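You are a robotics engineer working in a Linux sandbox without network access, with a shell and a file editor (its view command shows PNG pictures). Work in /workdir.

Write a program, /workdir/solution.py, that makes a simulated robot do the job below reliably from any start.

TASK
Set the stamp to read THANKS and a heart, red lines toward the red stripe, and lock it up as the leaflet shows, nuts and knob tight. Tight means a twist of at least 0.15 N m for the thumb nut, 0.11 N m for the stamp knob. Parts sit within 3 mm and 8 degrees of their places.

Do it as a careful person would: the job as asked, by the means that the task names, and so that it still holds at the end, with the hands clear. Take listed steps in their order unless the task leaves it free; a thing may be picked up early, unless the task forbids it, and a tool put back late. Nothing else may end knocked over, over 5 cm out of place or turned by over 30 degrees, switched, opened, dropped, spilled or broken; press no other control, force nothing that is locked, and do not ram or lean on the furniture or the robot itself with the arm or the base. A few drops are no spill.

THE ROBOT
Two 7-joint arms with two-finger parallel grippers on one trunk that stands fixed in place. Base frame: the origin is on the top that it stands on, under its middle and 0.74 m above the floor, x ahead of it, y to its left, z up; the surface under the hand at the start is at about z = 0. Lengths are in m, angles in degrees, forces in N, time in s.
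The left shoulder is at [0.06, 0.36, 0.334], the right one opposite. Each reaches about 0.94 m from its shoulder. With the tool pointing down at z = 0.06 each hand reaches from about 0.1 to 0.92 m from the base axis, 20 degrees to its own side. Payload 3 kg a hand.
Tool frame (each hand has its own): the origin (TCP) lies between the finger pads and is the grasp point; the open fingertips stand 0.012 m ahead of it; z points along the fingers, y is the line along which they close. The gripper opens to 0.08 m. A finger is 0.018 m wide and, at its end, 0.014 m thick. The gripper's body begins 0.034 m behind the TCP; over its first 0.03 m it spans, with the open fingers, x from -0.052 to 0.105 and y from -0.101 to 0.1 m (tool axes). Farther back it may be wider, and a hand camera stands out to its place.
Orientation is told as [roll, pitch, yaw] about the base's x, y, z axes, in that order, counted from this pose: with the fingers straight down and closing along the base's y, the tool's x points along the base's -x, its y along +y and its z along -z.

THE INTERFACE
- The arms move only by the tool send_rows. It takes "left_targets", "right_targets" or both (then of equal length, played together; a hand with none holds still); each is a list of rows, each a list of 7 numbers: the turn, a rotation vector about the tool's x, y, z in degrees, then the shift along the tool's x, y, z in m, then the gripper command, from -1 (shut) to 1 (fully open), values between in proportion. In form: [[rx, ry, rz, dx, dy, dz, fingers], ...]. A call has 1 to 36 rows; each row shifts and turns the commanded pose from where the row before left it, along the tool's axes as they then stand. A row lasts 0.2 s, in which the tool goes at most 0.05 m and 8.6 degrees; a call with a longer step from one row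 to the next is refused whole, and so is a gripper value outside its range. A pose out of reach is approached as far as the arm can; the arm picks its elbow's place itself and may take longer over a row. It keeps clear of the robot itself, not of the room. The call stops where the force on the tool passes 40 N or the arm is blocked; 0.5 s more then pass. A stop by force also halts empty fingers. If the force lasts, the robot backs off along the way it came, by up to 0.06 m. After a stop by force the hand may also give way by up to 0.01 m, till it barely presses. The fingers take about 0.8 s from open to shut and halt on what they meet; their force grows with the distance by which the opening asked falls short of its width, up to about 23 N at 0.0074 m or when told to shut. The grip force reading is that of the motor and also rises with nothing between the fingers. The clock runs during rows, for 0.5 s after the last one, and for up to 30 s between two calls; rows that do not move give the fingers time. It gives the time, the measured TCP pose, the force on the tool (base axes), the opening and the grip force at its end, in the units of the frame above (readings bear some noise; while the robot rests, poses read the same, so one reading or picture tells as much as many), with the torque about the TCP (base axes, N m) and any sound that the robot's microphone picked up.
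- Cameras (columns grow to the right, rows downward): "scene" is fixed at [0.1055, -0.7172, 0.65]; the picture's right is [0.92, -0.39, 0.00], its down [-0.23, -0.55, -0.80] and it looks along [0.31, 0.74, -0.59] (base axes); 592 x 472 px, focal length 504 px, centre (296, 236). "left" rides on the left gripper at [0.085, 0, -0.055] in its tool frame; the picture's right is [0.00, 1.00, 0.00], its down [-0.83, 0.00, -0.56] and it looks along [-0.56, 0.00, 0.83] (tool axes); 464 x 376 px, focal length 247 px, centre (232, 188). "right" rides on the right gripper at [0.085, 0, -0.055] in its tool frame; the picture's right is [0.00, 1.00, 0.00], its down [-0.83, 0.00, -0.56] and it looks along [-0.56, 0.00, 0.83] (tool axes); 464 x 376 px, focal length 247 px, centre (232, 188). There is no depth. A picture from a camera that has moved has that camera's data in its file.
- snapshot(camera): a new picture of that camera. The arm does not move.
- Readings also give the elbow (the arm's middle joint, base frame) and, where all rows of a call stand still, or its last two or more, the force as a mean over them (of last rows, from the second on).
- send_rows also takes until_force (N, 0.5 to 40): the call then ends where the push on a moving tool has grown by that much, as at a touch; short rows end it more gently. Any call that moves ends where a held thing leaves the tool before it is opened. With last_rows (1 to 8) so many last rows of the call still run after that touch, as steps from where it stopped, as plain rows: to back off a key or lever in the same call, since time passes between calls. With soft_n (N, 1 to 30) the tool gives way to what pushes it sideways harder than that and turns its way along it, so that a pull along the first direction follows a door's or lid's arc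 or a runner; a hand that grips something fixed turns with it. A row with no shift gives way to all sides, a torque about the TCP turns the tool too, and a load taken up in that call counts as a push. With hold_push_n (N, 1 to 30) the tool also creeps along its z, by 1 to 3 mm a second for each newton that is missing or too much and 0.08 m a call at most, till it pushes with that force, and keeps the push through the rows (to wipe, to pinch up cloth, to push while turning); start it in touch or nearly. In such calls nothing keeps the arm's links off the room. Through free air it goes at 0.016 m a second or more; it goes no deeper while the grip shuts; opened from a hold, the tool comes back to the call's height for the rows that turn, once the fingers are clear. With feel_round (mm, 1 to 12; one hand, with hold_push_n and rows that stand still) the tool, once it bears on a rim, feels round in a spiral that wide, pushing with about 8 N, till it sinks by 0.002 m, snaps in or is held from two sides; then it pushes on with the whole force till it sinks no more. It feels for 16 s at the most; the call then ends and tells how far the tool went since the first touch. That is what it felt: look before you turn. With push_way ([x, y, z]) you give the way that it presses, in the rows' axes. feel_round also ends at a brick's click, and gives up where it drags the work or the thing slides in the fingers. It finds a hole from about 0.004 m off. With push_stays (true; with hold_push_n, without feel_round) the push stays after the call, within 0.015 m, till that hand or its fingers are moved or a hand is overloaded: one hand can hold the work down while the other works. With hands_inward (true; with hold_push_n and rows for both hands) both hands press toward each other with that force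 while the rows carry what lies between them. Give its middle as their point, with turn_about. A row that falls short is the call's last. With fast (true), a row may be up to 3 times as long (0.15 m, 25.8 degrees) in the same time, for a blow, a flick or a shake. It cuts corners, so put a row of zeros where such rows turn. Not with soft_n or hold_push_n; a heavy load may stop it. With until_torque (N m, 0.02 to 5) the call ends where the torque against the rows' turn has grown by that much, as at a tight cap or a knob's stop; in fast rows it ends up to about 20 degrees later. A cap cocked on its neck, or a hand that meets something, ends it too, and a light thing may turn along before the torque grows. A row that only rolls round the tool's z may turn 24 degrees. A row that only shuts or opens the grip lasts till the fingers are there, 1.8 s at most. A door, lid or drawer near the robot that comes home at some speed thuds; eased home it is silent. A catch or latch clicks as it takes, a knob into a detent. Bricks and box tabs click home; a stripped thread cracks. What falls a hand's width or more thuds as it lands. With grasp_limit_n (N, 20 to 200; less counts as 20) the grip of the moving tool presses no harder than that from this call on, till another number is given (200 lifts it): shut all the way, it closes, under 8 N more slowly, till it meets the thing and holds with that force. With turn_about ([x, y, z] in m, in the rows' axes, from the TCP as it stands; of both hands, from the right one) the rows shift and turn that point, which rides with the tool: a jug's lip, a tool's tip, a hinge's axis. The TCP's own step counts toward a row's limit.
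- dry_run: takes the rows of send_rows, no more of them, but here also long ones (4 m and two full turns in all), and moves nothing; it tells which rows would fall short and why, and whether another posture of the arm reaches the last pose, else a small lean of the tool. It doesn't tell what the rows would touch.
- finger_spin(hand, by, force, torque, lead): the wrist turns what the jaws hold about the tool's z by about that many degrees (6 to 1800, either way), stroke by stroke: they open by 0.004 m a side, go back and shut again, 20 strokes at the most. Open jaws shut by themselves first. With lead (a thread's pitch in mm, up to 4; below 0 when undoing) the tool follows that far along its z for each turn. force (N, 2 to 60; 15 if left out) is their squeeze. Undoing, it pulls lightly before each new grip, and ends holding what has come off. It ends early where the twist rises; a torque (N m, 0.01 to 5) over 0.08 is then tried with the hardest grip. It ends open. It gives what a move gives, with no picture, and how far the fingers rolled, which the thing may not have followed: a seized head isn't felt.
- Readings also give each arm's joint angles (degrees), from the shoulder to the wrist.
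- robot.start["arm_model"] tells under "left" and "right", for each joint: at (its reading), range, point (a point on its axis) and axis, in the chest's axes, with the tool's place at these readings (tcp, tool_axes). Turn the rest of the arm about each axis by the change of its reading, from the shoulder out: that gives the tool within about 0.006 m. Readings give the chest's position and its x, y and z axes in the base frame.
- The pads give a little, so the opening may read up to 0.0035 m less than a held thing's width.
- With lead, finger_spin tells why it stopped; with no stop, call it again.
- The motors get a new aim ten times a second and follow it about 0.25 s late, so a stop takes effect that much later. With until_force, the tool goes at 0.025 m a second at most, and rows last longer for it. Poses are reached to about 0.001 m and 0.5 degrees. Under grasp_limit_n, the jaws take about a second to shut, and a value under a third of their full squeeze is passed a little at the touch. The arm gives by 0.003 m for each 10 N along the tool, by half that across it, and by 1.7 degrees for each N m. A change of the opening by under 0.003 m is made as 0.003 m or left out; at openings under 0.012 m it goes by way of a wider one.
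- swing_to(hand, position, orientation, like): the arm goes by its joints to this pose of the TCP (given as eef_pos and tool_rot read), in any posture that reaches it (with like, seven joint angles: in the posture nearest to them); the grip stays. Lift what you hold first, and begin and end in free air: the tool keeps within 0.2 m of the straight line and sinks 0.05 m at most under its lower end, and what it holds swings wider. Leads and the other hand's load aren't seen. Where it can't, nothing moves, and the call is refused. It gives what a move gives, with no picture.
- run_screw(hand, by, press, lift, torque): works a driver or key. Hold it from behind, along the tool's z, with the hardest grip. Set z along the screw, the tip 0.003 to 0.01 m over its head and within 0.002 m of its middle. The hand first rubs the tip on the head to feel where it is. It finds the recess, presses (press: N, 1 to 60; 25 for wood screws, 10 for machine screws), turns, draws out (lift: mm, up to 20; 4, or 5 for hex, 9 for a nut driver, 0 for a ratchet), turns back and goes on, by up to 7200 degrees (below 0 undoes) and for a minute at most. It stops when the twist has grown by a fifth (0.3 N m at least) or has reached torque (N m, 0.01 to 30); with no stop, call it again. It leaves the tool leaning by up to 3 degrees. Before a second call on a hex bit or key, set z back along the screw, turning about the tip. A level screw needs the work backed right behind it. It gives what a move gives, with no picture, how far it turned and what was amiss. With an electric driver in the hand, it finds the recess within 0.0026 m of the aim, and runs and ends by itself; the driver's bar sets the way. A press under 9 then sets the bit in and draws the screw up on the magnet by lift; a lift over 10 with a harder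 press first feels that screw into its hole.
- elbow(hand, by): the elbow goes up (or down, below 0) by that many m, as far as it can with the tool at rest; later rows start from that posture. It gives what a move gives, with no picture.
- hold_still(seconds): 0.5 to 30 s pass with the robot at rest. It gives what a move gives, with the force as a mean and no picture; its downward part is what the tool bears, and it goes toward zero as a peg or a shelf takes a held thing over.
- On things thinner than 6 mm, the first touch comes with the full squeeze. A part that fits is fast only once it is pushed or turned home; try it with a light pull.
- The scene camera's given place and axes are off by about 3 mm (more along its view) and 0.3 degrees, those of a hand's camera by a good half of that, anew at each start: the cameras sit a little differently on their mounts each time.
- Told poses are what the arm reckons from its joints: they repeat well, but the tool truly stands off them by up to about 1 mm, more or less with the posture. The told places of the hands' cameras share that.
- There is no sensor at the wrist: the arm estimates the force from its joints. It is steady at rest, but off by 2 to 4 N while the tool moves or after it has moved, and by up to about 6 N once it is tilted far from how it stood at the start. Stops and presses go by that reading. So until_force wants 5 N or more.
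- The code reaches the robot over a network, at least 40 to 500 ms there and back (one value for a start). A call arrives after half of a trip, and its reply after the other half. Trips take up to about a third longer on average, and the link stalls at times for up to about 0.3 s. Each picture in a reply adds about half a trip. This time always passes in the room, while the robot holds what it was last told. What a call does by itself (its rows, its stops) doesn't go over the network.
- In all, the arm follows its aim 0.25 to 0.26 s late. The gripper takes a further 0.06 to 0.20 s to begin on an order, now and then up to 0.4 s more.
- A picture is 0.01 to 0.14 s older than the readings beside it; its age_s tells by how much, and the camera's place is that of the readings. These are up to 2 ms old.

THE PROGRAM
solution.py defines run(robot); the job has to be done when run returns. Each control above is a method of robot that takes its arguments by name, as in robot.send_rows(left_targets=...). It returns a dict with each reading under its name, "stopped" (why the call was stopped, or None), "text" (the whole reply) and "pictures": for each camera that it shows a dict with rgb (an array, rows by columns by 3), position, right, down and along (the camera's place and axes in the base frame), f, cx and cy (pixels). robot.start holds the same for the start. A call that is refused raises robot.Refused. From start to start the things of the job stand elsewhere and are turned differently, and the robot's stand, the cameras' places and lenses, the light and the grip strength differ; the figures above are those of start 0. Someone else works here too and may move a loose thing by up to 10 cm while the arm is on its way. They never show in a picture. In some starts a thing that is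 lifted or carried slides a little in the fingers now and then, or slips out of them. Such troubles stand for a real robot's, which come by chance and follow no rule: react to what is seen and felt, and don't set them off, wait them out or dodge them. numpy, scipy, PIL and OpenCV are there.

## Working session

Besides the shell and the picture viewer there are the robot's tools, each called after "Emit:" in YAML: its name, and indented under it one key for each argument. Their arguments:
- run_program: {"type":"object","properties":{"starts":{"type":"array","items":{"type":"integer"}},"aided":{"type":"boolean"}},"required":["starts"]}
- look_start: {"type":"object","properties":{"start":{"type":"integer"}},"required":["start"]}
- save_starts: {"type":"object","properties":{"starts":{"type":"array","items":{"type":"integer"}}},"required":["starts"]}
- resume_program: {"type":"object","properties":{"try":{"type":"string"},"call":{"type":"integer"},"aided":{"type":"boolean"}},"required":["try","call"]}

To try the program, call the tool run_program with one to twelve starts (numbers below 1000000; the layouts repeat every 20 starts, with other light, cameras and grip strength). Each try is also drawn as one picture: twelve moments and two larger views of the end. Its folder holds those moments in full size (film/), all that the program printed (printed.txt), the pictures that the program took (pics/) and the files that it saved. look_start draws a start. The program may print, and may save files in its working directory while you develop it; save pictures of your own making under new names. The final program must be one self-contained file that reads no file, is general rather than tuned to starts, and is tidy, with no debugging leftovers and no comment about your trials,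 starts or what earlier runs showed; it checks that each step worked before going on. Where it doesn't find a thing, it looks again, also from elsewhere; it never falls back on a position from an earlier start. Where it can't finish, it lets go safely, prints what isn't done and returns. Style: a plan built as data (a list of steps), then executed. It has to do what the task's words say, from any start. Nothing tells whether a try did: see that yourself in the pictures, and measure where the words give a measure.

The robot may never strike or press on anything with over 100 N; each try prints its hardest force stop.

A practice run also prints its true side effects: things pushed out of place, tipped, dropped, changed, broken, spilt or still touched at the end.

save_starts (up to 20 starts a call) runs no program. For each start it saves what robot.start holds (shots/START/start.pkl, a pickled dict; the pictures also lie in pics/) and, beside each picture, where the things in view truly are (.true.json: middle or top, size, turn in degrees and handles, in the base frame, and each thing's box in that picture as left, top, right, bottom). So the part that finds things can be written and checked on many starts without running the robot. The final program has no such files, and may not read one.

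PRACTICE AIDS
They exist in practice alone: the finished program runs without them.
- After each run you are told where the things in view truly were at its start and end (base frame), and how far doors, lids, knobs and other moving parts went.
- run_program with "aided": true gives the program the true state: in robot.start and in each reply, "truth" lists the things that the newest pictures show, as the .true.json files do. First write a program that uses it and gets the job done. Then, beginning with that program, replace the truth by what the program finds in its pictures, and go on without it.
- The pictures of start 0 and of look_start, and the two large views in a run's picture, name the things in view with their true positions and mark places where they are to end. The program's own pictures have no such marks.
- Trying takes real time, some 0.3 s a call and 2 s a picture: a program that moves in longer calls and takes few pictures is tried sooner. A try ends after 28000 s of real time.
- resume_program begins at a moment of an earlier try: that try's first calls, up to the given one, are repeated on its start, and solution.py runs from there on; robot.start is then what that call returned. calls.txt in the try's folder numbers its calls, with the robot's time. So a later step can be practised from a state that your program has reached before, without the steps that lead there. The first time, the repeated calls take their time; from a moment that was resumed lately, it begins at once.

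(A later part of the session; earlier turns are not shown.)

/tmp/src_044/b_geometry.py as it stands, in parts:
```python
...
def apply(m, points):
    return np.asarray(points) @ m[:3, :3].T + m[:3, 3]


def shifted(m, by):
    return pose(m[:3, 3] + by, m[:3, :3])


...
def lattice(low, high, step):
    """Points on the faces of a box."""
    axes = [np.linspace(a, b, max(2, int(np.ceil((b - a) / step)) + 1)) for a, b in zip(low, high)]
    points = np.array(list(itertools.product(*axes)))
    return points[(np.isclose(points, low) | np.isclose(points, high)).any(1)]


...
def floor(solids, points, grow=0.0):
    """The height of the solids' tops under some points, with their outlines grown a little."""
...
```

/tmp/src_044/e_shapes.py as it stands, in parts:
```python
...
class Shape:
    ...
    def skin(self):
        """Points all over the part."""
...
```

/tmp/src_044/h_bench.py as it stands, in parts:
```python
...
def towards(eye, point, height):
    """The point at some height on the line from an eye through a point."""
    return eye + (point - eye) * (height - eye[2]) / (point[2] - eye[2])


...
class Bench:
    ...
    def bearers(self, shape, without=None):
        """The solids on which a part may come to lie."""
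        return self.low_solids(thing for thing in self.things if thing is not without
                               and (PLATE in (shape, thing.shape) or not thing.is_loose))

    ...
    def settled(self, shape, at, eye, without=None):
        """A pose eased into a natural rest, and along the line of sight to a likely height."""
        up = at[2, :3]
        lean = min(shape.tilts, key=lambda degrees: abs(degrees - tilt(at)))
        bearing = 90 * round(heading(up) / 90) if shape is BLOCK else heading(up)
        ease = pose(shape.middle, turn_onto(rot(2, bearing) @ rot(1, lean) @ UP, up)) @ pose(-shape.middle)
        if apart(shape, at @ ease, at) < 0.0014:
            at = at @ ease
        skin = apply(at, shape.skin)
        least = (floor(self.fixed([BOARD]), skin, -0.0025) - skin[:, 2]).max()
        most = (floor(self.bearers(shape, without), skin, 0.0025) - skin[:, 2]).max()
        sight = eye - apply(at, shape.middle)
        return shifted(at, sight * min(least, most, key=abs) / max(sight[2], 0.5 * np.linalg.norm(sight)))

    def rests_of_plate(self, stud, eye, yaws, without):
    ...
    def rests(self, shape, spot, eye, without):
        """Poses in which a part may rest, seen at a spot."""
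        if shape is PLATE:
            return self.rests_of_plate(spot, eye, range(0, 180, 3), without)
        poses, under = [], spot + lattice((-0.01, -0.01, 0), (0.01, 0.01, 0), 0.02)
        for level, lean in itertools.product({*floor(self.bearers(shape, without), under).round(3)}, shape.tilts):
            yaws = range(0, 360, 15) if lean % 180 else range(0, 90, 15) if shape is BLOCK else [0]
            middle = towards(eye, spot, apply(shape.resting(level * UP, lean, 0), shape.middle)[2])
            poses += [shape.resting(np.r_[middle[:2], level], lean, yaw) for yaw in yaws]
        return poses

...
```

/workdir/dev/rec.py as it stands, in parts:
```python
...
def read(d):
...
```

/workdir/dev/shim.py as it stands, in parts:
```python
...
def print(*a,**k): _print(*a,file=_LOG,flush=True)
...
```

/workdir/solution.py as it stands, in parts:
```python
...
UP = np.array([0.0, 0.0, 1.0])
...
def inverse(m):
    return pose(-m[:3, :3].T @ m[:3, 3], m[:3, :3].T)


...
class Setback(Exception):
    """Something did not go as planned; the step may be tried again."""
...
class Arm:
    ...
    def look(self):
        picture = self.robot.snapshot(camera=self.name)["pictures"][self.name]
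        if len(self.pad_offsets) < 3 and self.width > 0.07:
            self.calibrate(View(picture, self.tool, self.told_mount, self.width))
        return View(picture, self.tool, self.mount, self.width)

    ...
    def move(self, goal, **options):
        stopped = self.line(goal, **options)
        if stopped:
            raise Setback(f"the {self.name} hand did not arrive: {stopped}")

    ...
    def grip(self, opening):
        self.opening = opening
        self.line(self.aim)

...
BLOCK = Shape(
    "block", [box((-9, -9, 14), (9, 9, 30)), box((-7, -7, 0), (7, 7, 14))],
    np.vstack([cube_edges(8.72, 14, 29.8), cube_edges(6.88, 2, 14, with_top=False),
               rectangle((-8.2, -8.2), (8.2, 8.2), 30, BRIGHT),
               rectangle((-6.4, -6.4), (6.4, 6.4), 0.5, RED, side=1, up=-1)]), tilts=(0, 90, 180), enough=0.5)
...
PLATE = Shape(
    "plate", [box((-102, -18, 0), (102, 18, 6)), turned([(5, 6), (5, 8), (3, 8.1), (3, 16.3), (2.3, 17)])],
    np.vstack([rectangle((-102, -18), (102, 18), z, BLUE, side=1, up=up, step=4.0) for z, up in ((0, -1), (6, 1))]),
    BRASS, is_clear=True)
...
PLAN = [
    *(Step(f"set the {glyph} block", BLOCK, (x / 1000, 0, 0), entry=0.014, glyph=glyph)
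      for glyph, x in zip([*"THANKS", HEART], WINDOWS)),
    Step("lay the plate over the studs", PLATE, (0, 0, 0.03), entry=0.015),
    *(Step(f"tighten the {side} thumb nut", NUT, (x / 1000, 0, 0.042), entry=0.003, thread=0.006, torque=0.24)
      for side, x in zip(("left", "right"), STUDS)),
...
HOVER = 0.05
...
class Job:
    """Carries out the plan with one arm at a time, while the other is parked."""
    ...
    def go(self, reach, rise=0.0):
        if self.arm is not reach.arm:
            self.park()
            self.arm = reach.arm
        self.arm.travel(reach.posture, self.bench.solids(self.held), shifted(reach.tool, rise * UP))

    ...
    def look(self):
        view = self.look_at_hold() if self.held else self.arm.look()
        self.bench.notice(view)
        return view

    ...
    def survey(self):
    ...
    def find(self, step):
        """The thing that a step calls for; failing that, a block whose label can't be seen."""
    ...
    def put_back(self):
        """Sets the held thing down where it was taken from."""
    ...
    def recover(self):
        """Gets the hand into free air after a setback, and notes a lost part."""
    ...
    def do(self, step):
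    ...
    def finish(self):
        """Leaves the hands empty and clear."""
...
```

```bash
cd /workdir; cat dev/ed.py; python3 - <<'EOF'
import sys;sys.path.insert(0,'dev')
p='src/h_bench.py'; s=open(p).read()
a="""        most = (floor(self.bearers(shape, without), skin, 0.0025) - skin[:, 2]).max()
        sight = eye - apply(at, shape.middle)
        return shifted(at, sight * min(least, most, key=abs) / max(sight[2], 0.5 * np.linalg.norm(sight)))
"""
b="""        lifts = [(floor([solid], skin, 0.0025) - skin[:, 2]).max() for solid in self.bearers(shape, without)]
        lift, sight = min(np.maximum(least, [least, *lifts]), key=abs), eye - apply(at, shape.middle)
        return shifted(at, sight * lift / max(sight[2], 0.5 * np.linalg.norm(sight)))
"""
assert a in s; s=s.replace(a,b)
a="""        poses, under = [], spot + lattice((-0.01, -0.01, 0), (0.01, 0.01, 0), 0.02)
"""
b="""        poses, square = [], lattice((-0.01, -0.01, 0), (0.01, 0.01, 0), 0.02)
        under = np.vstack([towards(eye, spot, height) + square for height in (spot[2], 0.045)])
"""
assert a in s; s=s.replace(a,b)
open(p,'w').write(s)
EOF
cat dev/rec.py | head -30; OMP_NUM_THREADS=1 python3 dev/t_230.py; ls -d runs/0[34]* | tr '\n' ' '
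```

```text
def sub(f,a,b,n=1):
    f='/workdir/src/'+f+'.py'; s=open(f).read(); assert s.count(a)==n,(f,a,s.count(a)); open(f,'w').write(s.replace(a,b))
def between(f,a,b,new):
    f='/workdir/src/'+f+'.py'; s=open(f).read(); i=s.index(a); j=s.index(b,i); open(f,'w').write(s[:i]+new+s[j:])
import pickle,glob,cv2,numpy as np
def read(d):
    f=open(d+'/rec.pkl','rb'); out=[]
    start=pickle.load(f)
    while True:
        try: n,k,r=pickle.load(f)
        except Exception: break
        if isinstance(r,dict) and r.get('pictures'):
            for p in r['pictures'].values(): p['rgb']=cv2.imdecode(p['rgb'],cv2.IMREAD_UNCHANGED)
        out.append((n,k,r))
    return start,out
SRC=''.join(open(f).read() for f in sorted(glob.glob('/workdir/src/*.py')))
class Fake:
    class Refused(Exception): pass
    def __init__(s,start): s.start=start
{'position': [0.433, 0.4284, 0.325], 'right': [0.0007, 1.0, -0.0014], 'down': [0.8282, 0.0003, 0.5605], 'along': [0.5605, -0.0016, -0.8282], 'f': 247.2, 'cx': 232.0, 'cy': 188.0, 'age_s': 0.124}
[0.4019 0.0125 0.006 ] -89.83101724770167
122 spots 17 near [[0.43, 0.09, 0.015]]
   shows True ['block', array([0.4203, 0.0974, 0.02  ]), 0.9033960353536293]
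   from truth [0.4205 0.0975 0.02  ] 0.9 share 1.0 core 5.4 True | fitted [0.4203 0.0974 0.02  ] 0 0.9
125 spots 19 near [[0.429, 0.087, 0.015]]
   shows True ['block', array([0.4207, 0.0967, 0.02  ]), 0.8023044274763487]
   from truth [0.4208 0.0967 0.02  ] 0.8 share 0.99 core 5.8 True | fitted [0.4207 0.0967 0.02  ] 0 0.8
127 spots 15 near [[0.43, 0.07, 0.015]]
   shows True ['block', array([0.4208, 0.098 , 0.02  ]), 0.7939151630764634]
   from truth [0.4212 0.0978 0.02  ] 0.79 share 0.98 core 5.9 True | fitted [0.4208 0.098  0.02  ] 0 0.79
130 spots 10 near [[0.447, 0.108, 0.015]]
   shows True [None, None, 0.0]
   from truth [0.4187 0.0975 0.02  ] 0.82 share 0.81 core 3.5 True | fitted [0.4184 0.0969 0.02  ] 0 0.81
132 spots 15 near [[0.437, 0.094, 0.015]]
   shows True ['block', array([0.4301, 0.0922, 0.006 ]), 0.7016455023220539]
   from truth [0.4197 0.0987 0.02  ] 0.7 share 0.87 core 4.6 True | fitted [0.4192 0.0991 0.02  ] 0 0.7
134 spots 10 near [[0.429, 0.085, 0.015]]
   shows True ['block', array([0.4209, 0.098 , 0.02  ]), 0.9113300836797099]
   from truth [0.4209 0.0979 0.02  ] 0.91 share 1.0 core 5.9 True | fitted [0.4209 0.098  0.02  ] 0 0.91
137 spots 18 near []
   from truth [0.421 0.097 0.02 ] 0.0 share 0.0 core 6.0 False | fitted [0.421 0.097 0.02 ] 0 0.0
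139 spots 9 near []
   from truth [0.421 0.097 0.02 ] 0.0 share 0.0 core 6.0 False | fitted [0.421 0.097 0.02 ] 0 0.0
runs/030_start71 runs/030_start72 runs/030_start73 runs/030_start74 runs/030_start75 runs/030_start76 runs/030_start77 runs/030_start78 runs/030_start79 runs/030_start88 runs/030_start89 runs/030_start90 runs/031_start200 runs/031_start201 runs/031_start202 runs/031_start203 runs/031_start204 runs/031_start205 runs/031_start206 runs/031_start207 runs/031_start208 runs/031_start209 runs/031_start210 runs/031_start211 runs/032_start212 runs/032_start213 runs/032_start214 runs/032_start215 runs/032_start216 runs/032_start217 runs/032_start218 runs/032_start219 runs/032_start329 runs/032_start448 runs/032_start564 runs/032_start683 runs/033_start214 runs/034_start564 runs/035_start80 runs/035_start81 runs/035_start85 runs/035_start92 runs/036_start81 runs/036_start86 runs/036_start93 runs/036_start95 runs/036_start96 runs/037_start81 runs/037_start93 runs/037_start96 runs/038_start89 runs/038_start90 runs/038_start96 runs/039_start81 runs/039_start87 runs/039_start93 runs/039_start96 runs/040_start96 runs/041_start89 runs/042_start89 runs/043_start89 runs/044_start220 runs/044_start221 runs/044_start222 runs/044_start223 runs/044_start224 runs/044_start225 runs/044_start226 runs/044_start227 runs/044_start228 runs/044_start229 runs/044_start230 runs/044_start231 
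```

```bash
cd /workdir; cat dev/build.py dev/shim.py dev/dig.py dev/seg.sh; sed -n 63,150p src/d_arm.py
```

```text
import sys,glob
a=sys.argv[1:]
src=''.join(open(f).read() for f in sorted(glob.glob('/workdir/src/*.py')))
if a and a[0]=='final': out=src.rstrip()+'\n'
else: out=src+''.join(open(f).read() for f in a)+open('/workdir/dev/shim.py').read()
compile(out,'solution.py','exec')
open('/workdir/solution.py','w').write(out)

# ======== development shim (not part of the final program)
import pickle as _pk, time as _tm, traceback as _tb
_LOG=open('log.txt','w'); _REC=open('rec.pkl','wb'); _print=print
np.set_printoptions(precision=4,suppress=True,linewidth=200)
def print(*a,**k): _print(*a,file=_LOG,flush=True)
class _Spy:
    def __init__(s,r):
        s.r=r; s.start=r.start; s.Refused=r.Refused; s.n=0; s.last=r.start
        if 'left' not in s.start['pictures'] or 'right' not in s.start['pictures']:
            s.start=dict(r.start); s.start.update(r.hold_still(seconds=0.5)); s.start['pictures']={c:r.snapshot(camera=c)['pictures'][c] for c in('left','right','scene')}
        _pk.dump(s.start,_REC)
    def __getattr__(s,name):
        def f(**k):
            s.n+=1
            h=k.get('hand') or k.get('camera') or ('left' if 'left_targets' in k else 'right')
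            o={a:b for a,b in k.items() if a not in('hand','left_targets','right_targets','position','orientation','like','camera')}
            try: r=getattr(s.r,name)(**k)
            except s.r.Refused as e:
                print(f'  #{s.n} {name} {h} REFUSED {e}',np.round(k.get('position',[]),3),np.round(k.get('like',[]))); _pk.dump((name,k,str(e)),_REC); _REC.flush(); raise
            s.last=r
            q=dict(r)
            if q.get('pictures'): q['pictures']={c:dict(p,rgb=cv2.imencode('.png',np.asarray(p['rgb']))[1]) for c,p in q['pictures'].items()}
            _pk.dump((name,k,q),_REC); _REC.flush()
            if h+'_eef_pos' in r:
                ex=[x[:150] for x in r['text'].split('\n') if not x.startswith(('left_','right_','chest','clock','right joints','left joints'))]
                J=np.round(r[h+'_joint angles']).astype(int).tolist()
                dj=f" dJ{np.abs(np.array(r[h+'_joint angles'])-k['like']).max():.0f}" if 'like' in k else ''
                print(f"  #{s.n} {name} {h[0]} t{r['clock']:.0f} {r[h+'_eef_pos']} {r[h+'_tool_rot']} F{r[h+'_contact_force']} w{r[h+'_width']} J{J}{dj}".replace(', ',','),o or '',ex or '')
            else: print(f'  #{s.n} {name} {h}')
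            return r
        return f
_run=run
def run(robot):
    t=_tm.time()
    try: _run(_Spy(robot))
    except Exception:
        print(_tb.format_exc()); _print('CRASH',_tb.format_exc()[-400:])
    print('real time',_tm.time()-t,'cpu',_tm.process_time())
import sys,re
# digest: one line per event that is out of the ordinary
for d in sys.argv[1:]:
    print('==',d); L=open(d+'/log.txt').read().split('\n'); t=0;n=0; cur=''; line=''
    for l in L:
        m=re.match(r'  #(\d+) \S+ \S+ t(\d+)',l)
        if m: n,t=m.groups()
        if 'REFUSED' in l: line+=' REF'
        elif l.startswith('> do'): line=f'#{n} t{t} '+l[5:].replace('set the ','').replace('tighten the ','')[:12]+':'
        elif l.startswith('< choose'): m=re.search(r'(left|right) .*lean(\d+)',l); line+=f' {m[1][0].upper()}{m[2]}'
        elif 'feel_round' in l: line+=' feel'+re.search(r"feel_round': (\d)",l)[1]
        elif l.startswith('< shows_in') and 'False' in l: line+=f' ?#{n}'
        elif 'finger_spin' in l: line+=' s'
        elif l.startswith(('> set_down','> put_back')): line+=' '+l.split()[1]
        elif l.startswith('  hold support'):
            m=re.match(r'  hold support (\S+) moved \[(.*)\] (\S+)deg',l); v=[float(x) for x in m[2].split()]
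            if max(map(abs,v))>1.5 or float(m[3])>3 or float(m[1])<.5: line+=f' [#{n} s{m[1]} {v[0]:.0f},{v[1]:.0f},{v[2]:.0f} {float(m[3]):.0f}d]'
        elif l.startswith('done'): print(line); line=''
        elif l.startswith(('set the','lay the','tighten the','looking round','clearing')): line+=f' !#{n} '+l.split(': ',1)[1][:48]
        elif l.startswith(('stopped','Traceback','real time')) or 'Error' in l: print(line[:900],l[:100]); line=''
#!/bin/bash
# seg.sh RUN FROM TO [width]
f=/workdir/runs/$1/log.txt
sed -n "$(grep -n "^  #$2 " $f | cut -d: -f1),$(grep -n "^  #$3 " $f | cut -d: -f1)p" $f | grep -v -E "^< look cpu|snapshot" | sed -E "s/ J\[[^]]*\]//; s/send_rows/rows/; s/cpu[0-9.]+ //; s/, 'push_way[^}]*//" | cut -c1-${4:-170}
    # -- short moves along a line

    def line(self, goal, step=0.03, rests=0, **options):
        """Moves along a straight line; tells why it stopped, or None."""
        shift = goal[:3, 3] - self.aim[:3, 3]
        turn = Rotation.from_matrix(self.aim[:3, :3].T @ goal[:3, :3]).as_rotvec()
        count = int(np.ceil(max(1, np.linalg.norm(shift) / step, np.linalg.norm(turn) / 0.13)))
        count = min(count, 36 - rests)
        fingers = float(np.clip(self.opening / 0.04 - 1, -1, 1))
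        rows = []
        for i in range(count):
            axes = self.aim[:3, :3] @ Rotation.from_rotvec(turn * i / count).as_matrix()
            rows.append(np.r_[np.degrees(turn) / count, shift @ axes / count, fingers].tolist())
        rows += [[0.0] * 6 + [fingers]] * rests
        reply = self.call("send_rows", **{f"{self.name}_targets": rows}, **options)
        distance, turned = gap(self.tool, goal)
        if reply["stopped"] or "hold_push_n" in options:
            self.aim = self.tool
            return reply["stopped"]
        if distance > 0.004 or turned > 2:
            self.aim = self.tool
            self.dead_ends.append(self.joints)
            return "fell short"
        self.aim = goal
        return None

    def move(self, goal, **options):
        stopped = self.line(goal, **options)
        if stopped:
            raise Setback(f"the {self.name} hand did not arrive: {stopped}")

    def centre_on(self, goal):
        """Moves gently to a pose close by, and again if an earlier push has left the arm's aim off."""
        if self.line(goal, step=0.002, rests=1, until_force=15) or gap(self.tool, goal)[0] > 0.0012:
            self.aim = self.tool
            self.move(goal, step=0.002, rests=1, until_force=15)

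    def rise(self, by):
        self.move(shifted(self.aim, by * UP), step=0.015)

    def grip(self, opening):
        self.opening = opening
        self.line(self.aim)

    # -- postures and long moves

    def room(self, joints, solids):
        """Clearance of the links from the room and the robot, for each posture."""
        balls, plinths = self.chain.balls(joints), [self.chain.plinth, self.other.chain.plinth]
        links, ends, roots = (LINK_OF > 0) & (LINK_OF < 5), LINK_OF > 2, LINK_OF < 2

        def apart(mine, theirs, their_radii):
            d = np.linalg.norm(balls[:, mine, None] - theirs[:, None], axis=-1)
            return (d - RADII[mine, None] - their_radii).min((1, 2))

        return np.min([
            (clearance(solids, balls[:, links], 0.12) - RADII[links]).min(1),
            (clearance(plinths, balls[:, ends], 0.12, table=False) - RADII[ends]).min(1),
            apart(ends, balls[:, roots], RADII[roots]),
            apart(LINK_OF > 0, self.other.chain.balls(PARKED), RADII),
            np.linalg.norm(balls[:, WRIST_BALL] - self.other.chain.shoulder, axis=1) - WRIST_FROM_SHOULDER], axis=0)

    def postures(self, tool, solids, near=None):
        """Clear postures for a pose with their costs, the best first."""
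        joints = self.chain.solve(tool)
        if not len(joints):
            return joints, np.zeros(0)
        room = self.room(joints, solids)
        failures = np.zeros(len(joints))
        for dead_end in self.dead_ends:
            distance, turned = gap(tool, self.chain.tool(dead_end))
            failures += (np.abs(joints - dead_end).max(1) < 20) | (distance < 0.05 and turned < 7)
        cost = self.chain.strain(joints) + 40 * np.maximum(0, 0.03 - room) + 3 * failures
        if near is not None:
            cost += (((joints - near) / (150, 100, 150, 150, 150, 150, 500)) ** 2).sum(1)
        order = np.argsort(cost)
        order = order[(room[order] > 0.005) & (failures[order] < 3)]
        return joints[order], cost[order]

    def posture(self, tools, solids, near=None):
        """The best posture for the first pose from which the others lie close by, and its cost."""
        first, costs = self.postures(tools[0], solids, near)
        for tool in tools[1:]:
            others, other_costs = self.postures(tool, solids) if len(first) else (first, costs)
            if not len(others):
                return None, np.inf
            change = np.abs(first[:, None] - others).max(2)
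            costs = costs + (other_costs / 2 + np.where(change < 22, change / 40, np.inf)).min(1)
```

```bash
cd /workdir; cat > dev/x_drop.py <<'EOF'


# ======== dev: lets parts fall near their places, to practise the recovery
def _fallen(job,step):
    T=[t for t in job.arms[0].robot.last.get('truth',[]) if step.shape.name in t['name'] and 'frame' not in t['name'] and (not step.glyph or (' '+t['name']).find(' '+step.glyph.lower()+' ')>=0)]
    return [(t['name'],(apply(inverse(job.bench.frame),np.array(t['centre']))*1000).round(0).tolist(),t['tilt'],t['yaw']) for t in T]
def run(robot):
    job=Job(robot)
    rng=np.random.default_rng(int(np.asarray(robot.start['pictures']['left']['rgb']).astype(np.int64).sum())%100000+SEED)
    group=GROUP if GROUP is not None else int(rng.random()<.5)
    print('group',group)
    left={s.title:(1 if group==0 else 0) if s.shape is BLOCK else (0 if group==0 else 2) for s in PLAN}
    seat=job.seat
    def dropping(step,reach):
        if left[step.title]<=0: return seat(step,reach)
        left[step.title]-=1
        job.go(reach,HOVER)
        off=rng.uniform((-.04,-.025,-.015),(.04,.025,.02))
        job.arm.move(shifted(reach.tool,HOVER*UP+job.bench.frame[:3,:3]@off))
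        job.arm.grip(job.arm.width+.006); job.arm.grip(0.0)
        try: job.recover(); job.arm.look(); job.arm.robot.snapshot(camera='scene'); print('FALLEN',step.title,(off*1000).round(),_fallen(job,step))
        except Setback: pass
        raise Setback('staged slip')
    job.seat=dropping
    try:
        job.survey()
        for step in PLAN[:7 if group==0 else 11]:
            try: job.do(step); print('done:',step.title)
            except (Setback,NotFound) as e:
                print('stopped: FAILED',step.title,e)
                if step.shape is PLATE or (step.shape is BLOCK and group): break
                if job.held: job.put_back()
    finally:
        job.finish()
SEED,GROUP=0,None
EOF
python3 dev/build.py dev/x_log.py dev/x_drop.py
```

```text
(no output)
```

Emit:
run_program:
  starts: [71,72,73,74,75,76,77,78,79,88,89,90]
  aided: true

```text
start 71: the program ran to its end; ended at 812 s after 393 calls; force stops 0; side effects: none; picture: runs/045_start71/film.png
truly, at the start (base frame, m): letter k block middle [0.216, 0.223, 0.021], turned -134.0 degrees; heart block middle [0.226, -0.051, 0.021], turned 14.0 degrees; letter a block middle [0.305, 0.099, 0.021], turned -152.0 degrees; letter s block middle [0.41, 0.316, 0.021], turned 154.0 degrees; letter t block middle [0.426, -0.056, 0.021], turned -9.0 degrees; letter n block middle [0.302, 0.167, 0.021], turned 6.0 degrees; letter h block middle [0.392, 0.228, 0.021], turned 14.0 degrees; locking plate middle [0.43, -0.372, 0.014], turned -146.0 degrees; thumb nut middle [0.308, -0.241, 0.013], turned -14.0 degrees; thumb nut middle [0.336, -0.328, 0.013], turned 35.0 degrees; stamp knob middle [0.274, -0.403, 0.021], turned -121.0 degrees; stamp leaflet middle [0.597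, -0.035, 0.133], turned -89.0 degrees; letter e block middle [0.408, 0.141, 0.021], turned -90.0 degrees; stamp frame middle [0.353, -0.04, 0.029], turned -90.0 degrees; letter r block middle [0.268, 0.265, 0.021], turned 0.0 degrees; stamp parts board middle [0.323, -0.04, 0.008], turned -90.0 degrees
truly, at the end (base frame, m): letter k block middle [0.353, -0.061, 0.021], turned -90.0 degrees; heart block middle [0.353, -0.103, 0.021], turned -89.0 degrees; letter a block middle [0.353, -0.019, 0.021], turned -90.0 degrees; letter s block middle [0.353, -0.082, 0.021], turned -90.0 degrees; letter t block middle [0.353, 0.023, 0.021], turned -89.0 degrees; letter n block middle [0.353, -0.04, 0.021], turned -90.0 degrees; letter h block middle [0.353, 0.002, 0.021], turned -90.0 degrees; locking plate middle [0.411, -0.046, 0.014], turned 92.0 degrees; thumb nut middle [0.308, -0.241, 0.013], turned -14.0 degrees; thumb nut middle [0.336, -0.328, 0.013], turned 35.0 degrees; stamp knob middle [0.274, -0.403, 0.021], turned -121.0 degrees; teal stitched napkin middle [0.286, 0.552, 0.001], its own corners [[0.418, 0.43, 0.001], [0.409, 0.674, 0.002], [0.163, 0.668, 0.001], [0.171, 0.424, 0.003]], 100% lying open

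start 72: the program ran to its end; ended at 1376 s after 696 calls; force stops 0; side effects: none; picture: runs/045_start72/film.png
truly, at the start (base frame, m): letter k block middle [0.271, -0.009, 0.021], turned 154.0 degrees; heart block middle [0.343, 0.014, 0.021], turned -121.0 degrees; letter a block middle [0.271, 0.172, 0.021], turned 60.0 degrees; letter s block middle [0.303, 0.044, 0.021], turned -180.0 degrees; letter t block middle [0.47, 0.006, 0.021], turned -70.0 degrees; letter n block middle [0.322, -0.156, 0.021], turned 23.0 degrees; letter h block middle [0.253, 0.088, 0.021], turned 46.0 degrees; locking plate middle [0.459, -0.442, 0.02], turned -102.0 degrees; thumb nut middle [0.496, -0.332, 0.013], turned 15.0 degrees; thumb nut middle [0.396, -0.392, 0.013], turned 152.0 degrees; stamp knob middle [0.346, -0.448, 0.021], turned -147.0 degrees; letter e block middle [0.458, 0.091, 0.021], turned -90.0 degrees; stamp leaflet middle [0.643, -0.09, 0.133], turned -90.0 degrees; stamp frame middle [0.403, -0.09, 0.029], turned -90.0 degrees; letter r block middle [0.318, 0.215, 0.021], turned 0.0 degrees; stamp parts board middle [0.373, -0.09, 0.008], turned -90.0 degrees
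truly, at the end (base frame, m): letter k block middle [0.403, -0.111, 0.021], turned -90.0 degrees; heart block middle [0.403, -0.153, 0.021], turned -90.0 degrees; letter a block middle [0.403, -0.069, 0.021], turned -90.0 degrees; letter s block middle [0.403, -0.132, 0.021], turned -90.0 degrees; letter t block middle [0.403, -0.027, 0.021], turned -90.0 degrees; letter n block middle [0.403, -0.09, 0.021], turned -90.0 degrees; letter h block middle [0.534, -0.017, 0.016], turned -97.0 degrees; locking plate middle [0.459, -0.442, 0.02], turned -102.0 degrees; thumb nut middle [0.496, -0.332, 0.013], turned 15.0 degrees; thumb nut middle [0.396, -0.392, 0.013], turned 152.0 degrees; stamp knob middle [0.346, -0.448, 0.021], turned -147.0 degrees; teal stitched napkin middle [0.336, 0.502, 0.001], its own corners [[0.468, 0.38, 0.001], [0.459, 0.624, 0.002], [0.212, 0.618, 0.001], [0.221, 0.374, 0.003]], 100% lying open

start 73: the program ran to its end; ended at 866 s after 440 calls; force stops 0; side effects: none; picture: runs/045_start73/film.png
truly, at the start (base frame, m): letter k block middle [0.358, 0.354, 0.015], turned -78.0 degrees; heart block middle [0.284, 0.072, 0.021], turned -11.0 degrees; letter a block middle [0.398, 0.283, 0.021], turned 79.0 degrees; letter s block middle [0.293, -0.004, 0.021], turned -158.0 degrees; letter t block middle [0.323, 0.086, 0.021], turned -159.0 degrees; letter n block middle [0.3, 0.191, 0.021], turned -54.0 degrees; letter h block middle [0.205, 0.026, 0.021], turned 84.0 degrees; locking plate middle [0.413, -0.391, 0.014], turned 31.0 degrees; thumb nut middle [0.297, -0.297, 0.013], turned -170.0 degrees; thumb nut middle [0.432, -0.294, 0.013], turned 19.0 degrees; stamp knob middle [0.28, -0.182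, 0.021], turned 178.0 degrees; stamp leaflet middle [0.601, -0.024, 0.133], turned -90.0 degrees; stamp frame middle [0.353, -0.04, 0.029], turned -90.0 degrees; stamp parts board middle [0.323, -0.04, 0.008], turned -90.0 degrees; letter e block middle [0.408, 0.141, 0.021], turned -90.0 degrees; letter r block middle [0.268, 0.265, 0.021], turned 0.0 degrees
truly, at the end (base frame, m): letter k block middle [0.354, -0.06, 0.021], turned -90.0 degrees; heart block middle [0.354, -0.102, 0.021], turned -90.0 degrees; letter a block middle [0.354, -0.018, 0.021], turned -90.0 degrees; letter s block middle [0.354, -0.082, 0.021], turned -90.0 degrees; letter t block middle [0.354, 0.024, 0.021], turned -90.0 degrees; letter n block middle [0.354, -0.039, 0.021], turned -90.0 degrees; letter h block middle [0.354, 0.002, 0.021], turned -90.0 degrees; locking plate middle [0.327, -0.019, 0.025], turned -90.0 degrees; thumb nut middle [0.297, -0.297, 0.013], turned -170.0 degrees; thumb nut middle [0.432, -0.294, 0.013], turned 19.0 degrees; stamp knob middle [0.28, -0.182, 0.021], turned 178.0 degrees; teal stitched napkin middle [0.286, 0.552, 0.001], its own corners [[0.418, 0.43, 0.001], [0.409, 0.674, 0.002], [0.163, 0.668, 0.001], [0.171, 0.424, 0.003]], 100% lying open

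start 74: the program ran to its end; ended at 1443 s after 754 calls; force stops 0; side effects: none; picture: runs/045_start74/film.png
truly, at the start (base frame, m): letter k block middle [0.437, 0.385, 0.021], turned 151.0 degrees; heart block middle [0.421, 0.475, 0.009], turned 158.0 degrees; letter a block middle [0.307, 0.403, 0.021], turned 178.0 degrees; letter s block middle [0.342, 0.091, 0.021], turned -139.0 degrees; letter t block middle [0.48, -0.067, 0.021], turned 13.0 degrees; letter n block middle [0.239, 0.016, 0.021], turned 81.0 degrees; letter h block middle [0.276, 0.054, 0.021], turned -102.0 degrees; locking plate middle [0.449, -0.23, 0.024], turned -91.0 degrees; thumb nut middle [0.346, -0.12, 0.013], turned -136.0 degrees; thumb nut middle [0.336, -0.333, 0.007], turned -88.0 degrees; stamp knob middle [0.389, -0.295, 0.021], turned -68.0 degrees; letter e block middle [0.458, 0.241, 0.021], turned -90.0 degrees; stamp leaflet middle [0.643, 0.06, 0.133], turned -90.0 degrees; letter r block middle [0.318, 0.365, 0.021], turned 0.0 degrees; teal stitched napkin middle [0.336, 0.652, 0.001], its own corners [[0.468, 0.53, 0.001], [0.459, 0.774, 0.002], [0.213, 0.768, 0.001], [0.221, 0.524, 0.003]], 100% lying open; stamp frame middle [0.403, 0.06, 0.029], turned -90.0 degrees
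truly, at the end (base frame, m): letter k block middle [0.402, 0.039, 0.021], turned -90.0 degrees; heart block middle [0.402, -0.003, 0.021], turned -90.0 degrees; letter a block middle [0.402, 0.082, 0.021], turned -90.0 degrees; letter s block middle [0.364, 0.013, 0.015], turned 145.0 degrees; letter t block middle [0.402, 0.123, 0.021], turned -91.0 degrees; letter n block middle [0.402, 0.061, 0.021], turned -89.0 degrees; letter h block middle [0.403, 0.102, 0.021], turned -90.0 degrees; locking plate middle [0.449, -0.23, 0.024], turned -91.0 degrees; thumb nut middle [0.346, -0.12, 0.013], turned -136.0 degrees; thumb nut middle [0.336, -0.333, 0.007], turned -88.0 degrees; stamp knob middle [0.389, -0.295, 0.021], turned -68.0 degrees; teal stitched napkin middle [0.336, 0.652, 0.001], its own corners [[0.468, 0.53, 0.001], [0.459, 0.774, 0.002], [0.213, 0.768, 0.001], [0.221, 0.524, 0.003]], 100% lying open; letter r block middle [0.318, 0.365, 0.021], turned 0.0 degrees

start 75: the program ran to its end; ended at 667 s after 306 calls; force stops 0; side effects: none; picture: runs/045_start75/film.png
truly, at the start (base frame, m): letter k block middle [0.367, 0.352, 0.015], turned -155.0 degrees; heart block middle [0.372, 0.234, 0.021], turned 42.0 degrees; letter a block middle [0.195, 0.113, 0.021], turned 63.0 degrees; letter s block middle [0.306, -0.099, 0.021], turned 174.0 degrees; letter t block middle [0.452, -0.024, 0.021], turned -38.0 degrees; letter n block middle [0.272, 0.033, 0.021], turned 8.0 degrees; letter h block middle [0.288, -0.03, 0.021], turned -51.0 degrees; locking plate middle [0.398, -0.285, 0.024], turned -90.0 degrees; thumb nut middle [0.455, -0.339, 0.013], turned 54.0 degrees; thumb nut middle [0.296, -0.149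, 0.013], turned -136.0 degrees; stamp knob middle [0.303, -0.358, 0.021], turned 59.0 degrees; stamp leaflet middle [0.593, -0.04, 0.133], turned -90.0 degrees; letter e block middle [0.408, 0.141, 0.021], turned -90.0 degrees; stamp frame middle [0.353, -0.04, 0.029], turned -90.0 degrees; stamp parts board middle [0.323, -0.04, 0.008], turned -90.0 degrees; letter r block middle [0.268, 0.265, 0.021], turned 0.0 degrees
truly, at the end (base frame, m): letter k block middle [0.353, -0.06, 0.021], turned -90.0 degrees; heart block middle [0.353, -0.103, 0.021], turned -90.0 degrees; letter a block middle [0.353, -0.019, 0.021], turned -90.0 degrees; letter s block middle [0.353, -0.081, 0.021], turned -90.0 degrees; letter t block middle [0.353, 0.024, 0.021], turned -90.0 degrees; letter n block middle [0.353, -0.04, 0.021], turned -90.0 degrees; letter h block middle [0.353, 0.002, 0.021], turned -90.0 degrees; locking plate middle [0.292, -0.016, 0.014], turned -89.0 degrees; thumb nut middle [0.455, -0.339, 0.013], turned 54.0 degrees; thumb nut middle [0.296, -0.149, 0.013], turned -136.0 degrees; stamp knob middle [0.303, -0.358, 0.021], turned 56.0 degrees; teal stitched napkin middle [0.286, 0.552, 0.001], its own corners [[0.418, 0.43, 0.001], [0.409, 0.674, 0.002], [0.163, 0.668, 0.001], [0.171, 0.424, 0.003]], 100% lying open

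start 76: the program ran to its end; ended at 753 s after 349 calls; force stops 0; side effects: none; picture: runs/045_start76/film.png
truly, at the start (base frame, m): letter k block middle [0.227, 0.279, 0.021], turned -120.0 degrees; heart block middle [0.442, 0.404, 0.015], turned -107.0 degrees; letter a block middle [0.33, 0.118, 0.021], turned 111.0 degrees; letter s block middle [0.269, 0.329, 0.021], turned -84.0 degrees; letter t block middle [0.394, 0.17, 0.021], turned -9.0 degrees; letter n block middle [0.316, 0.176, 0.021], turned 147.0 degrees; letter h block middle [0.248, 0.222, 0.021], turned -45.0 degrees; locking plate middle [0.41, -0.289, 0.014], turned -70.0 degrees; thumb nut middle [0.514, -0.28, 0.013], turned 157.0 degrees; thumb nut middle [0.353, -0.079, 0.013], turned 168.0 degrees; stamp knob middle [0.328, -0.305, 0.028], turned -90.0 degrees; letter e block middle [0.458, 0.191, 0.021], turned -90.0 degrees; letter r block middle [0.318, 0.315, 0.021], turned 0.0 degrees; stamp leaflet middle [0.643, 0.01, 0.133], turned -90.0 degrees; stamp frame middle [0.403, 0.01, 0.029], turned -90.0 degrees; stamp parts board middle [0.373, 0.01, 0.008], turned -90.0 degrees
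truly, at the end (base frame, m): letter k block middle [0.403, -0.011, 0.021], turned -90.0 degrees; heart block middle [0.403, -0.053, 0.021], turned -89.0 degrees; letter a block middle [0.402, 0.031, 0.021], turned -90.0 degrees; letter s block middle [0.403, -0.031, 0.021], turned -90.0 degrees; letter t block middle [0.403, 0.074, 0.021], turned -89.0 degrees; letter n block middle [0.403, 0.011, 0.021], turned -90.0 degrees; letter h block middle [0.402, 0.053, 0.021], turned -90.0 degrees; locking plate middle [0.457, 0.034, 0.014], turned -90.0 degrees; thumb nut middle [0.514, -0.28, 0.013], turned 157.0 degrees; thumb nut middle [0.353, -0.079, 0.013], turned 168.0 degrees; stamp knob middle [0.328, -0.305, 0.028], turned -90.0 degrees; teal stitched napkin middle [0.336, 0.602, 0.001], its own corners [[0.468, 0.48, 0.001], [0.459, 0.724, 0.002], [0.212, 0.718, 0.001], [0.221, 0.474, 0.003]], 100% lying open; letter r block middle [0.318, 0.315, 0.021], turned 0.0 degrees

start 77: the program ran to its end; ended at 846 s after 368 calls; force stops 0; side effects: none; picture: runs/045_start77/film.png
truly, at the start (base frame, m): letter k block middle [0.177, 0.168, 0.021], turned -45.0 degrees; heart block middle [0.216, 0.096, 0.021], turned 160.0 degrees; letter a block middle [0.384, 0.283, 0.021], turned 66.0 degrees; letter s block middle [0.285, 0.378, 0.021], turned -114.0 degrees; letter t block middle [0.46, 0.151, 0.021], turned -117.0 degrees; letter n block middle [0.179, -0.003, 0.021], turned -138.0 degrees; letter h block middle [0.249, -0.044, 0.021], turned 127.0 degrees; locking plate middle [0.364, -0.322, 0.021], turned -151.0 degrees; thumb nut middle [0.342, -0.283, 0.013], turned 178.0 degrees; thumb nut middle [0.302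, -0.132, 0.013], turned -166.0 degrees; stamp knob middle [0.293, -0.204, 0.021], turned 118.0 degrees; stamp leaflet middle [0.593, 0.01, 0.133], turned -90.0 degrees; letter e block middle [0.408, 0.191, 0.021], turned -90.0 degrees; stamp frame middle [0.353, 0.01, 0.029], turned -90.0 degrees
truly, at the end (base frame, m): letter k block middle [0.354, -0.012, 0.021], turned -90.0 degrees; heart block middle [0.353, -0.054, 0.021], turned -90.0 degrees; letter a block middle [0.354, 0.03, 0.021], turned -90.0 degrees; letter s block middle [0.353, -0.033, 0.021], turned -90.0 degrees; letter t block middle [0.353, 0.072, 0.021], turned -90.0 degrees; letter n block middle [0.354, 0.009, 0.021], turned -90.0 degrees; letter h block middle [0.354, 0.051, 0.021], turned -90.0 degrees; locking plate middle [0.288, 0.03, 0.014], turned 92.0 degrees; thumb nut middle [0.342, -0.283, 0.013], turned 178.0 degrees; thumb nut middle [0.302, -0.132, 0.013], turned -166.0 degrees; stamp knob middle [0.293, -0.204, 0.021], turned 124.0 degrees; teal stitched napkin middle [0.286, 0.602, 0.001], its own corners [[0.418, 0.48, 0.001], [0.409, 0.724, 0.002], [0.163, 0.718, 0.001], [0.171, 0.474, 0.003]], 100% lying open

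start 78: the program ran to its end; ended at 1299 s after 650 calls; force stops 0; side effects: none; picture: runs/045_start78/film.png
truly, at the start (base frame, m): letter k block middle [0.427, 0.277, 0.021], turned 10.0 degrees; heart block middle [0.272, 0.25, 0.021], turned 27.0 degrees; letter a block middle [0.417, 0.355, 0.021], turned 80.0 degrees; letter s block middle [0.285, 0.192, 0.021], turned 89.0 degrees; letter t block middle [0.518, -0.1, 0.021], turned 98.0 degrees; letter n block middle [0.323, 0.356, 0.021], turned 27.0 degrees; letter h block middle [0.261, 0.002, 0.021], turned 84.0 degrees; locking plate middle [0.447, -0.356, 0.019], turned -89.0 degrees; thumb nut middle [0.518, -0.287, 0.013], turned -58.0 degrees; thumb nut middle [0.389, -0.239, 0.013], turned 70.0 degrees; stamp knob middle [0.333, -0.358, 0.021], turned 120.0 degrees; letter e block middle [0.458, 0.191, 0.021], turned -90.0 degrees; stamp leaflet middle [0.643, 0.01, 0.133], turned -90.0 degrees; stamp frame middle [0.403, 0.01, 0.029], turned -90.0 degrees; stamp parts board middle [0.373, 0.01, 0.008], turned -90.0 degrees; letter r block middle [0.318, 0.315, 0.021], turned 0.0 degrees
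truly, at the end (base frame, m): letter k block middle [0.403, -0.011, 0.021], turned -90.0 degrees; heart block middle [0.403, -0.053, 0.021], turned -90.0 degrees; letter a block middle [0.403, 0.031, 0.021], turned -90.0 degrees; letter s block middle [0.403, -0.031, 0.021], turned -90.0 degrees; letter t block middle [0.403, 0.073, 0.021], turned -90.0 degrees; letter n block middle [0.403, 0.01, 0.021], turned -90.0 degrees; letter h block middle [0.403, 0.053, 0.021], turned -90.0 degrees; locking plate middle [0.447, -0.356, 0.019], turned -89.0 degrees; thumb nut middle [0.518, -0.287, 0.013], turned -58.0 degrees; thumb nut middle [0.389, -0.239, 0.013], turned 70.0 degrees; stamp knob middle [0.333, -0.358, 0.021], turned 120.0 degrees; teal stitched napkin middle [0.336, 0.602, 0.001], its own corners [[0.468, 0.48, 0.001], [0.459, 0.724, 0.002], [0.213, 0.718, 0.001], [0.221, 0.474, 0.003]], 100% lying open; letter r block middle [0.318, 0.315, 0.021], turned 0.0 degrees

start 79: the program ran to its end; ended at 650 s after 342 calls; force stops 0; side effects: none; picture: runs/045_start79/film.png
truly, at the start (base frame, m): letter k block middle [0.314, 0.408, 0.021], turned 153.0 degrees; heart block middle [0.224, 0.067, 0.021], turned 76.0 degrees; letter a block middle [0.303, 0.099, 0.021], turned -58.0 degrees; letter s block middle [0.184, 0.202, 0.021], turned -150.0 degrees; letter t block middle [0.403, 0.028, 0.021], turned 103.0 degrees; letter n block middle [0.203, 0.153, 0.021], turned 170.0 degrees; letter h block middle [0.256, -0.011, 0.021], turned -138.0 degrees; locking plate middle [0.444, -0.256, 0.02], turned -8.0 degrees; thumb nut middle [0.463, -0.194, 0.013], turned 45.0 degrees; thumb nut middle [0.277, -0.062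, 0.013], turned -138.0 degrees; stamp knob middle [0.288, -0.12, 0.021], turned -40.0 degrees; stamp leaflet middle [0.593, 0.06, 0.133], turned -90.0 degrees; letter e block middle [0.408, 0.241, 0.021], turned -90.0 degrees; stamp frame middle [0.353, 0.06, 0.029], turned -90.0 degrees; letter r block middle [0.268, 0.365, 0.021], turned 0.0 degrees; stamp parts board middle [0.323, 0.06, 0.008], turned -90.0 degrees
truly, at the end (base frame, m): letter k block middle [0.353, 0.04, 0.021], turned -90.0 degrees; heart block middle [0.353, -0.002, 0.021], turned -90.0 degrees; letter a block middle [0.353, 0.082, 0.021], turned -90.0 degrees; letter s block middle [0.353, 0.019, 0.021], turned -90.0 degrees; letter t block middle [0.353, 0.123, 0.021], turned -90.0 degrees; letter n block middle [0.353, 0.061, 0.021], turned -90.0 degrees; letter h block middle [0.353, 0.103, 0.021], turned -90.0 degrees; locking plate middle [0.413, 0.024, 0.014], turned 90.0 degrees; thumb nut middle [0.463, -0.194, 0.013], turned 45.0 degrees; thumb nut middle [0.277, -0.062, 0.013], turned -138.0 degrees; stamp knob middle [0.288, -0.12, 0.021], turned -40.0 degrees; teal stitched napkin middle [0.286, 0.652, 0.001], its own corners [[0.418, 0.53, 0.001], [0.409, 0.774, 0.002], [0.162, 0.768, 0.001], [0.171, 0.524, 0.003]], 100% lying open; letter r block middle [0.268, 0.365, 0.021], turned 0.0 degrees

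start 88: the program ran to its end; ended at 833 s after 395 calls; force stops 0; side effects: none; picture: runs/045_start88/film.png
truly, at the start (base frame, m): letter k block middle [0.271, 0.277, 0.021], turned -46.0 degrees; heart block middle [0.237, 0.346, 0.021], turned -96.0 degrees; letter a block middle [0.245, 0.417, 0.021], turned -100.0 degrees; letter s block middle [0.219, 0.105, 0.021], turned 74.0 degrees; letter t block middle [0.472, 0.212, 0.021], turned -76.0 degrees; letter n block middle [0.281, 0.314, 0.021], turned 0.0 degrees; letter h block middle [0.253, 0.194, 0.021], turned 134.0 degrees; locking plate middle [0.405, -0.279, 0.012], turned -179.0 degrees; thumb nut middle [0.49, -0.125, 0.013], turned 20.0 degrees; thumb nut middle [0.398, -0.209, 0.013], turned 144.0 degrees; stamp knob middle [0.501, -0.18, 0.021], turned 130.0 degrees; letter e block middle [0.458, 0.291, 0.021], turned -90.0 degrees; letter r block middle [0.318, 0.415, 0.021], turned 0.0 degrees; stamp leaflet middle [0.643, 0.11, 0.133], turned -90.0 degrees; stamp frame middle [0.403, 0.11, 0.029], turned -90.0 degrees; stamp parts board middle [0.373, 0.11, 0.008], turned -90.0 degrees
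truly, at the end (base frame, m): letter k block middle [0.403, 0.088, 0.021], turned -90.0 degrees; heart block middle [0.403, 0.046, 0.021], turned -90.0 degrees; letter a block middle [0.403, 0.13, 0.021], turned -90.0 degrees; letter s block middle [0.403, 0.067, 0.021], turned -90.0 degrees; letter t block middle [0.403, 0.172, 0.021], turned -90.0 degrees; letter n block middle [0.403, 0.109, 0.021], turned -90.0 degrees; letter h block middle [0.403, 0.152, 0.021], turned -90.0 degrees; locking plate middle [0.339, 0.142, 0.014], turned 92.0 degrees; thumb nut middle [0.49, -0.125, 0.013], turned 20.0 degrees; thumb nut middle [0.398, -0.209, 0.013], turned 144.0 degrees; stamp knob middle [0.501, -0.18, 0.021], turned 130.0 degrees; teal stitched napkin middle [0.336, 0.702, 0.001], its own corners [[0.468, 0.58, 0.001], [0.459, 0.824, 0.002], [0.212, 0.818, 0.001], [0.221, 0.574, 0.003]], 100% lying open; letter r block middle [0.318, 0.415, 0.021], turned 0.0 degrees

start 89: the program ran to its end; ended at 2279 s after 1010 calls; force stops 0; side effects: none; picture: runs/045_start89/film.png
truly, at the start (base frame, m): letter k block middle [0.368, 0.518, 0.009], turned 33.0 degrees; heart block middle [0.333, 0.528, 0.009], turned 130.0 degrees; letter a block middle [0.461, 0.426, 0.021], turned 47.0 degrees; letter s block middle [0.454, 0.5, 0.015], turned -144.0 degrees; letter t block middle [0.477, 0.176, 0.021], turned -77.0 degrees; letter n block middle [0.258, 0.163, 0.021], turned 51.0 degrees; letter h block middle [0.27, 0.037, 0.021], turned -11.0 degrees; locking plate middle [0.323, -0.126, 0.014], turned -4.0 degrees; thumb nut middle [0.328, 0.005, 0.013], turned -118.0 degrees; thumb nut middle [0.377, -0.275, 0.01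], turned -53.0 degrees; stamp knob middle [0.507, -0.208, 0.021], turned -137.0 degrees; letter e block middle [0.458, 0.291, 0.021], turned -90.0 degrees; stamp leaflet middle [0.643, 0.11, 0.133], turned -90.0 degrees; letter r block middle [0.318, 0.415, 0.021], turned 0.0 degrees; stamp frame middle [0.403, 0.11, 0.029], turned -90.0 degrees; stamp parts board middle [0.373, 0.11, 0.008], turned -90.0 degrees
truly, at the end (base frame, m): letter k block middle [0.403, 0.089, 0.021], turned -90.0 degrees; heart block middle [0.403, 0.047, 0.021], turned -90.0 degrees; letter a block middle [0.403, 0.132, 0.021], turned -90.0 degrees; letter s block middle [0.403, 0.069, 0.021], turned -90.0 degrees; letter t block middle [0.403, 0.174, 0.021], turned -90.0 degrees; letter n block middle [0.403, 0.111, 0.021], turned -90.0 degrees; letter h block middle [0.403, 0.153, 0.021], turned -90.0 degrees; locking plate middle [0.323, -0.126, 0.014], turned -4.0 degrees; thumb nut middle [0.328, 0.005, 0.013], turned -118.0 degrees; thumb nut middle [0.377, -0.275, 0.01], turned -53.0 degrees; stamp knob middle [0.507, -0.208, 0.021], turned -137.0 degrees; teal stitched napkin middle [0.336, 0.702, 0.001], its own corners [[0.468, 0.58, 0.001], [0.459, 0.824, 0.002], [0.213, 0.818, 0.001], [0.221, 0.574, 0.003]], 100% lying open; letter r block middle [0.318, 0.415, 0.021], turned 0.0 degrees

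start 90: the program ran to its end; ended at 1082 s after 544 calls; force stops 0; side effects: none; picture: runs/045_start90/film.png
truly, at the start (base frame, m): letter k block middle [0.378, 0.271, 0.021], turned 69.0 degrees; heart block middle [0.331, 0.17, 0.021], turned 63.0 degrees; letter a block middle [0.283, 0.241, 0.021], turned -60.0 degrees; letter s block middle [0.308, 0.12, 0.021], turned 146.0 degrees; letter t block middle [0.5, 0.04, 0.021], turned 160.0 degrees; letter n block middle [0.276, 0.301, 0.021], turned 10.0 degrees; letter h block middle [0.385, 0.382, 0.021], turned 162.0 degrees; locking plate middle [0.448, -0.235, 0.024], turned -90.0 degrees; thumb nut middle [0.325, -0.158, 0.013], turned -119.0 degrees; thumb nut middle [0.422, -0.368, 0.013], turned 7.0 degrees; stamp knob middle [0.358, -0.228, 0.021], turned 67.0 degrees; letter e block middle [0.458, 0.191, 0.021], turned -90.0 degrees; stamp leaflet middle [0.644, 0.025, 0.133], turned -90.0 degrees; letter r block middle [0.318, 0.315, 0.021], turned 0.0 degrees; stamp frame middle [0.403, 0.01, 0.029], turned -90.0 degrees; stamp parts board middle [0.373, 0.01, 0.008], turned -90.0 degrees
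truly, at the end (base frame, m): letter k block middle [0.403, -0.01, 0.021], turned -90.0 degrees; heart block middle [0.403, -0.052, 0.021], turned -90.0 degrees; letter a block middle [0.403, 0.032, 0.021], turned -90.0 degrees; letter s block middle [0.403, -0.031, 0.021], turned -90.0 degrees; letter t block middle [0.403, 0.074, 0.021], turned -91.0 degrees; letter n block middle [0.403, 0.011, 0.021], turned -90.0 degrees; letter h block middle [0.403, 0.052, 0.021], turned -90.0 degrees; locking plate middle [0.448, -0.235, 0.024], turned -90.0 degrees; thumb nut middle [0.325, -0.158, 0.013], turned -119.0 degrees; thumb nut middle [0.422, -0.368, 0.013], turned 7.0 degrees; stamp knob middle [0.353, -0.225, 0.021], turned 118.0 degrees; teal stitched napkin middle [0.336, 0.602, 0.001], its own corners [[0.468, 0.48, 0.001], [0.459, 0.724, 0.002], [0.213, 0.718, 0.001], [0.221, 0.474, 0.003]], 100% lying open; letter r block middle [0.318, 0.314, 0.021], turned 0.0 degrees
```

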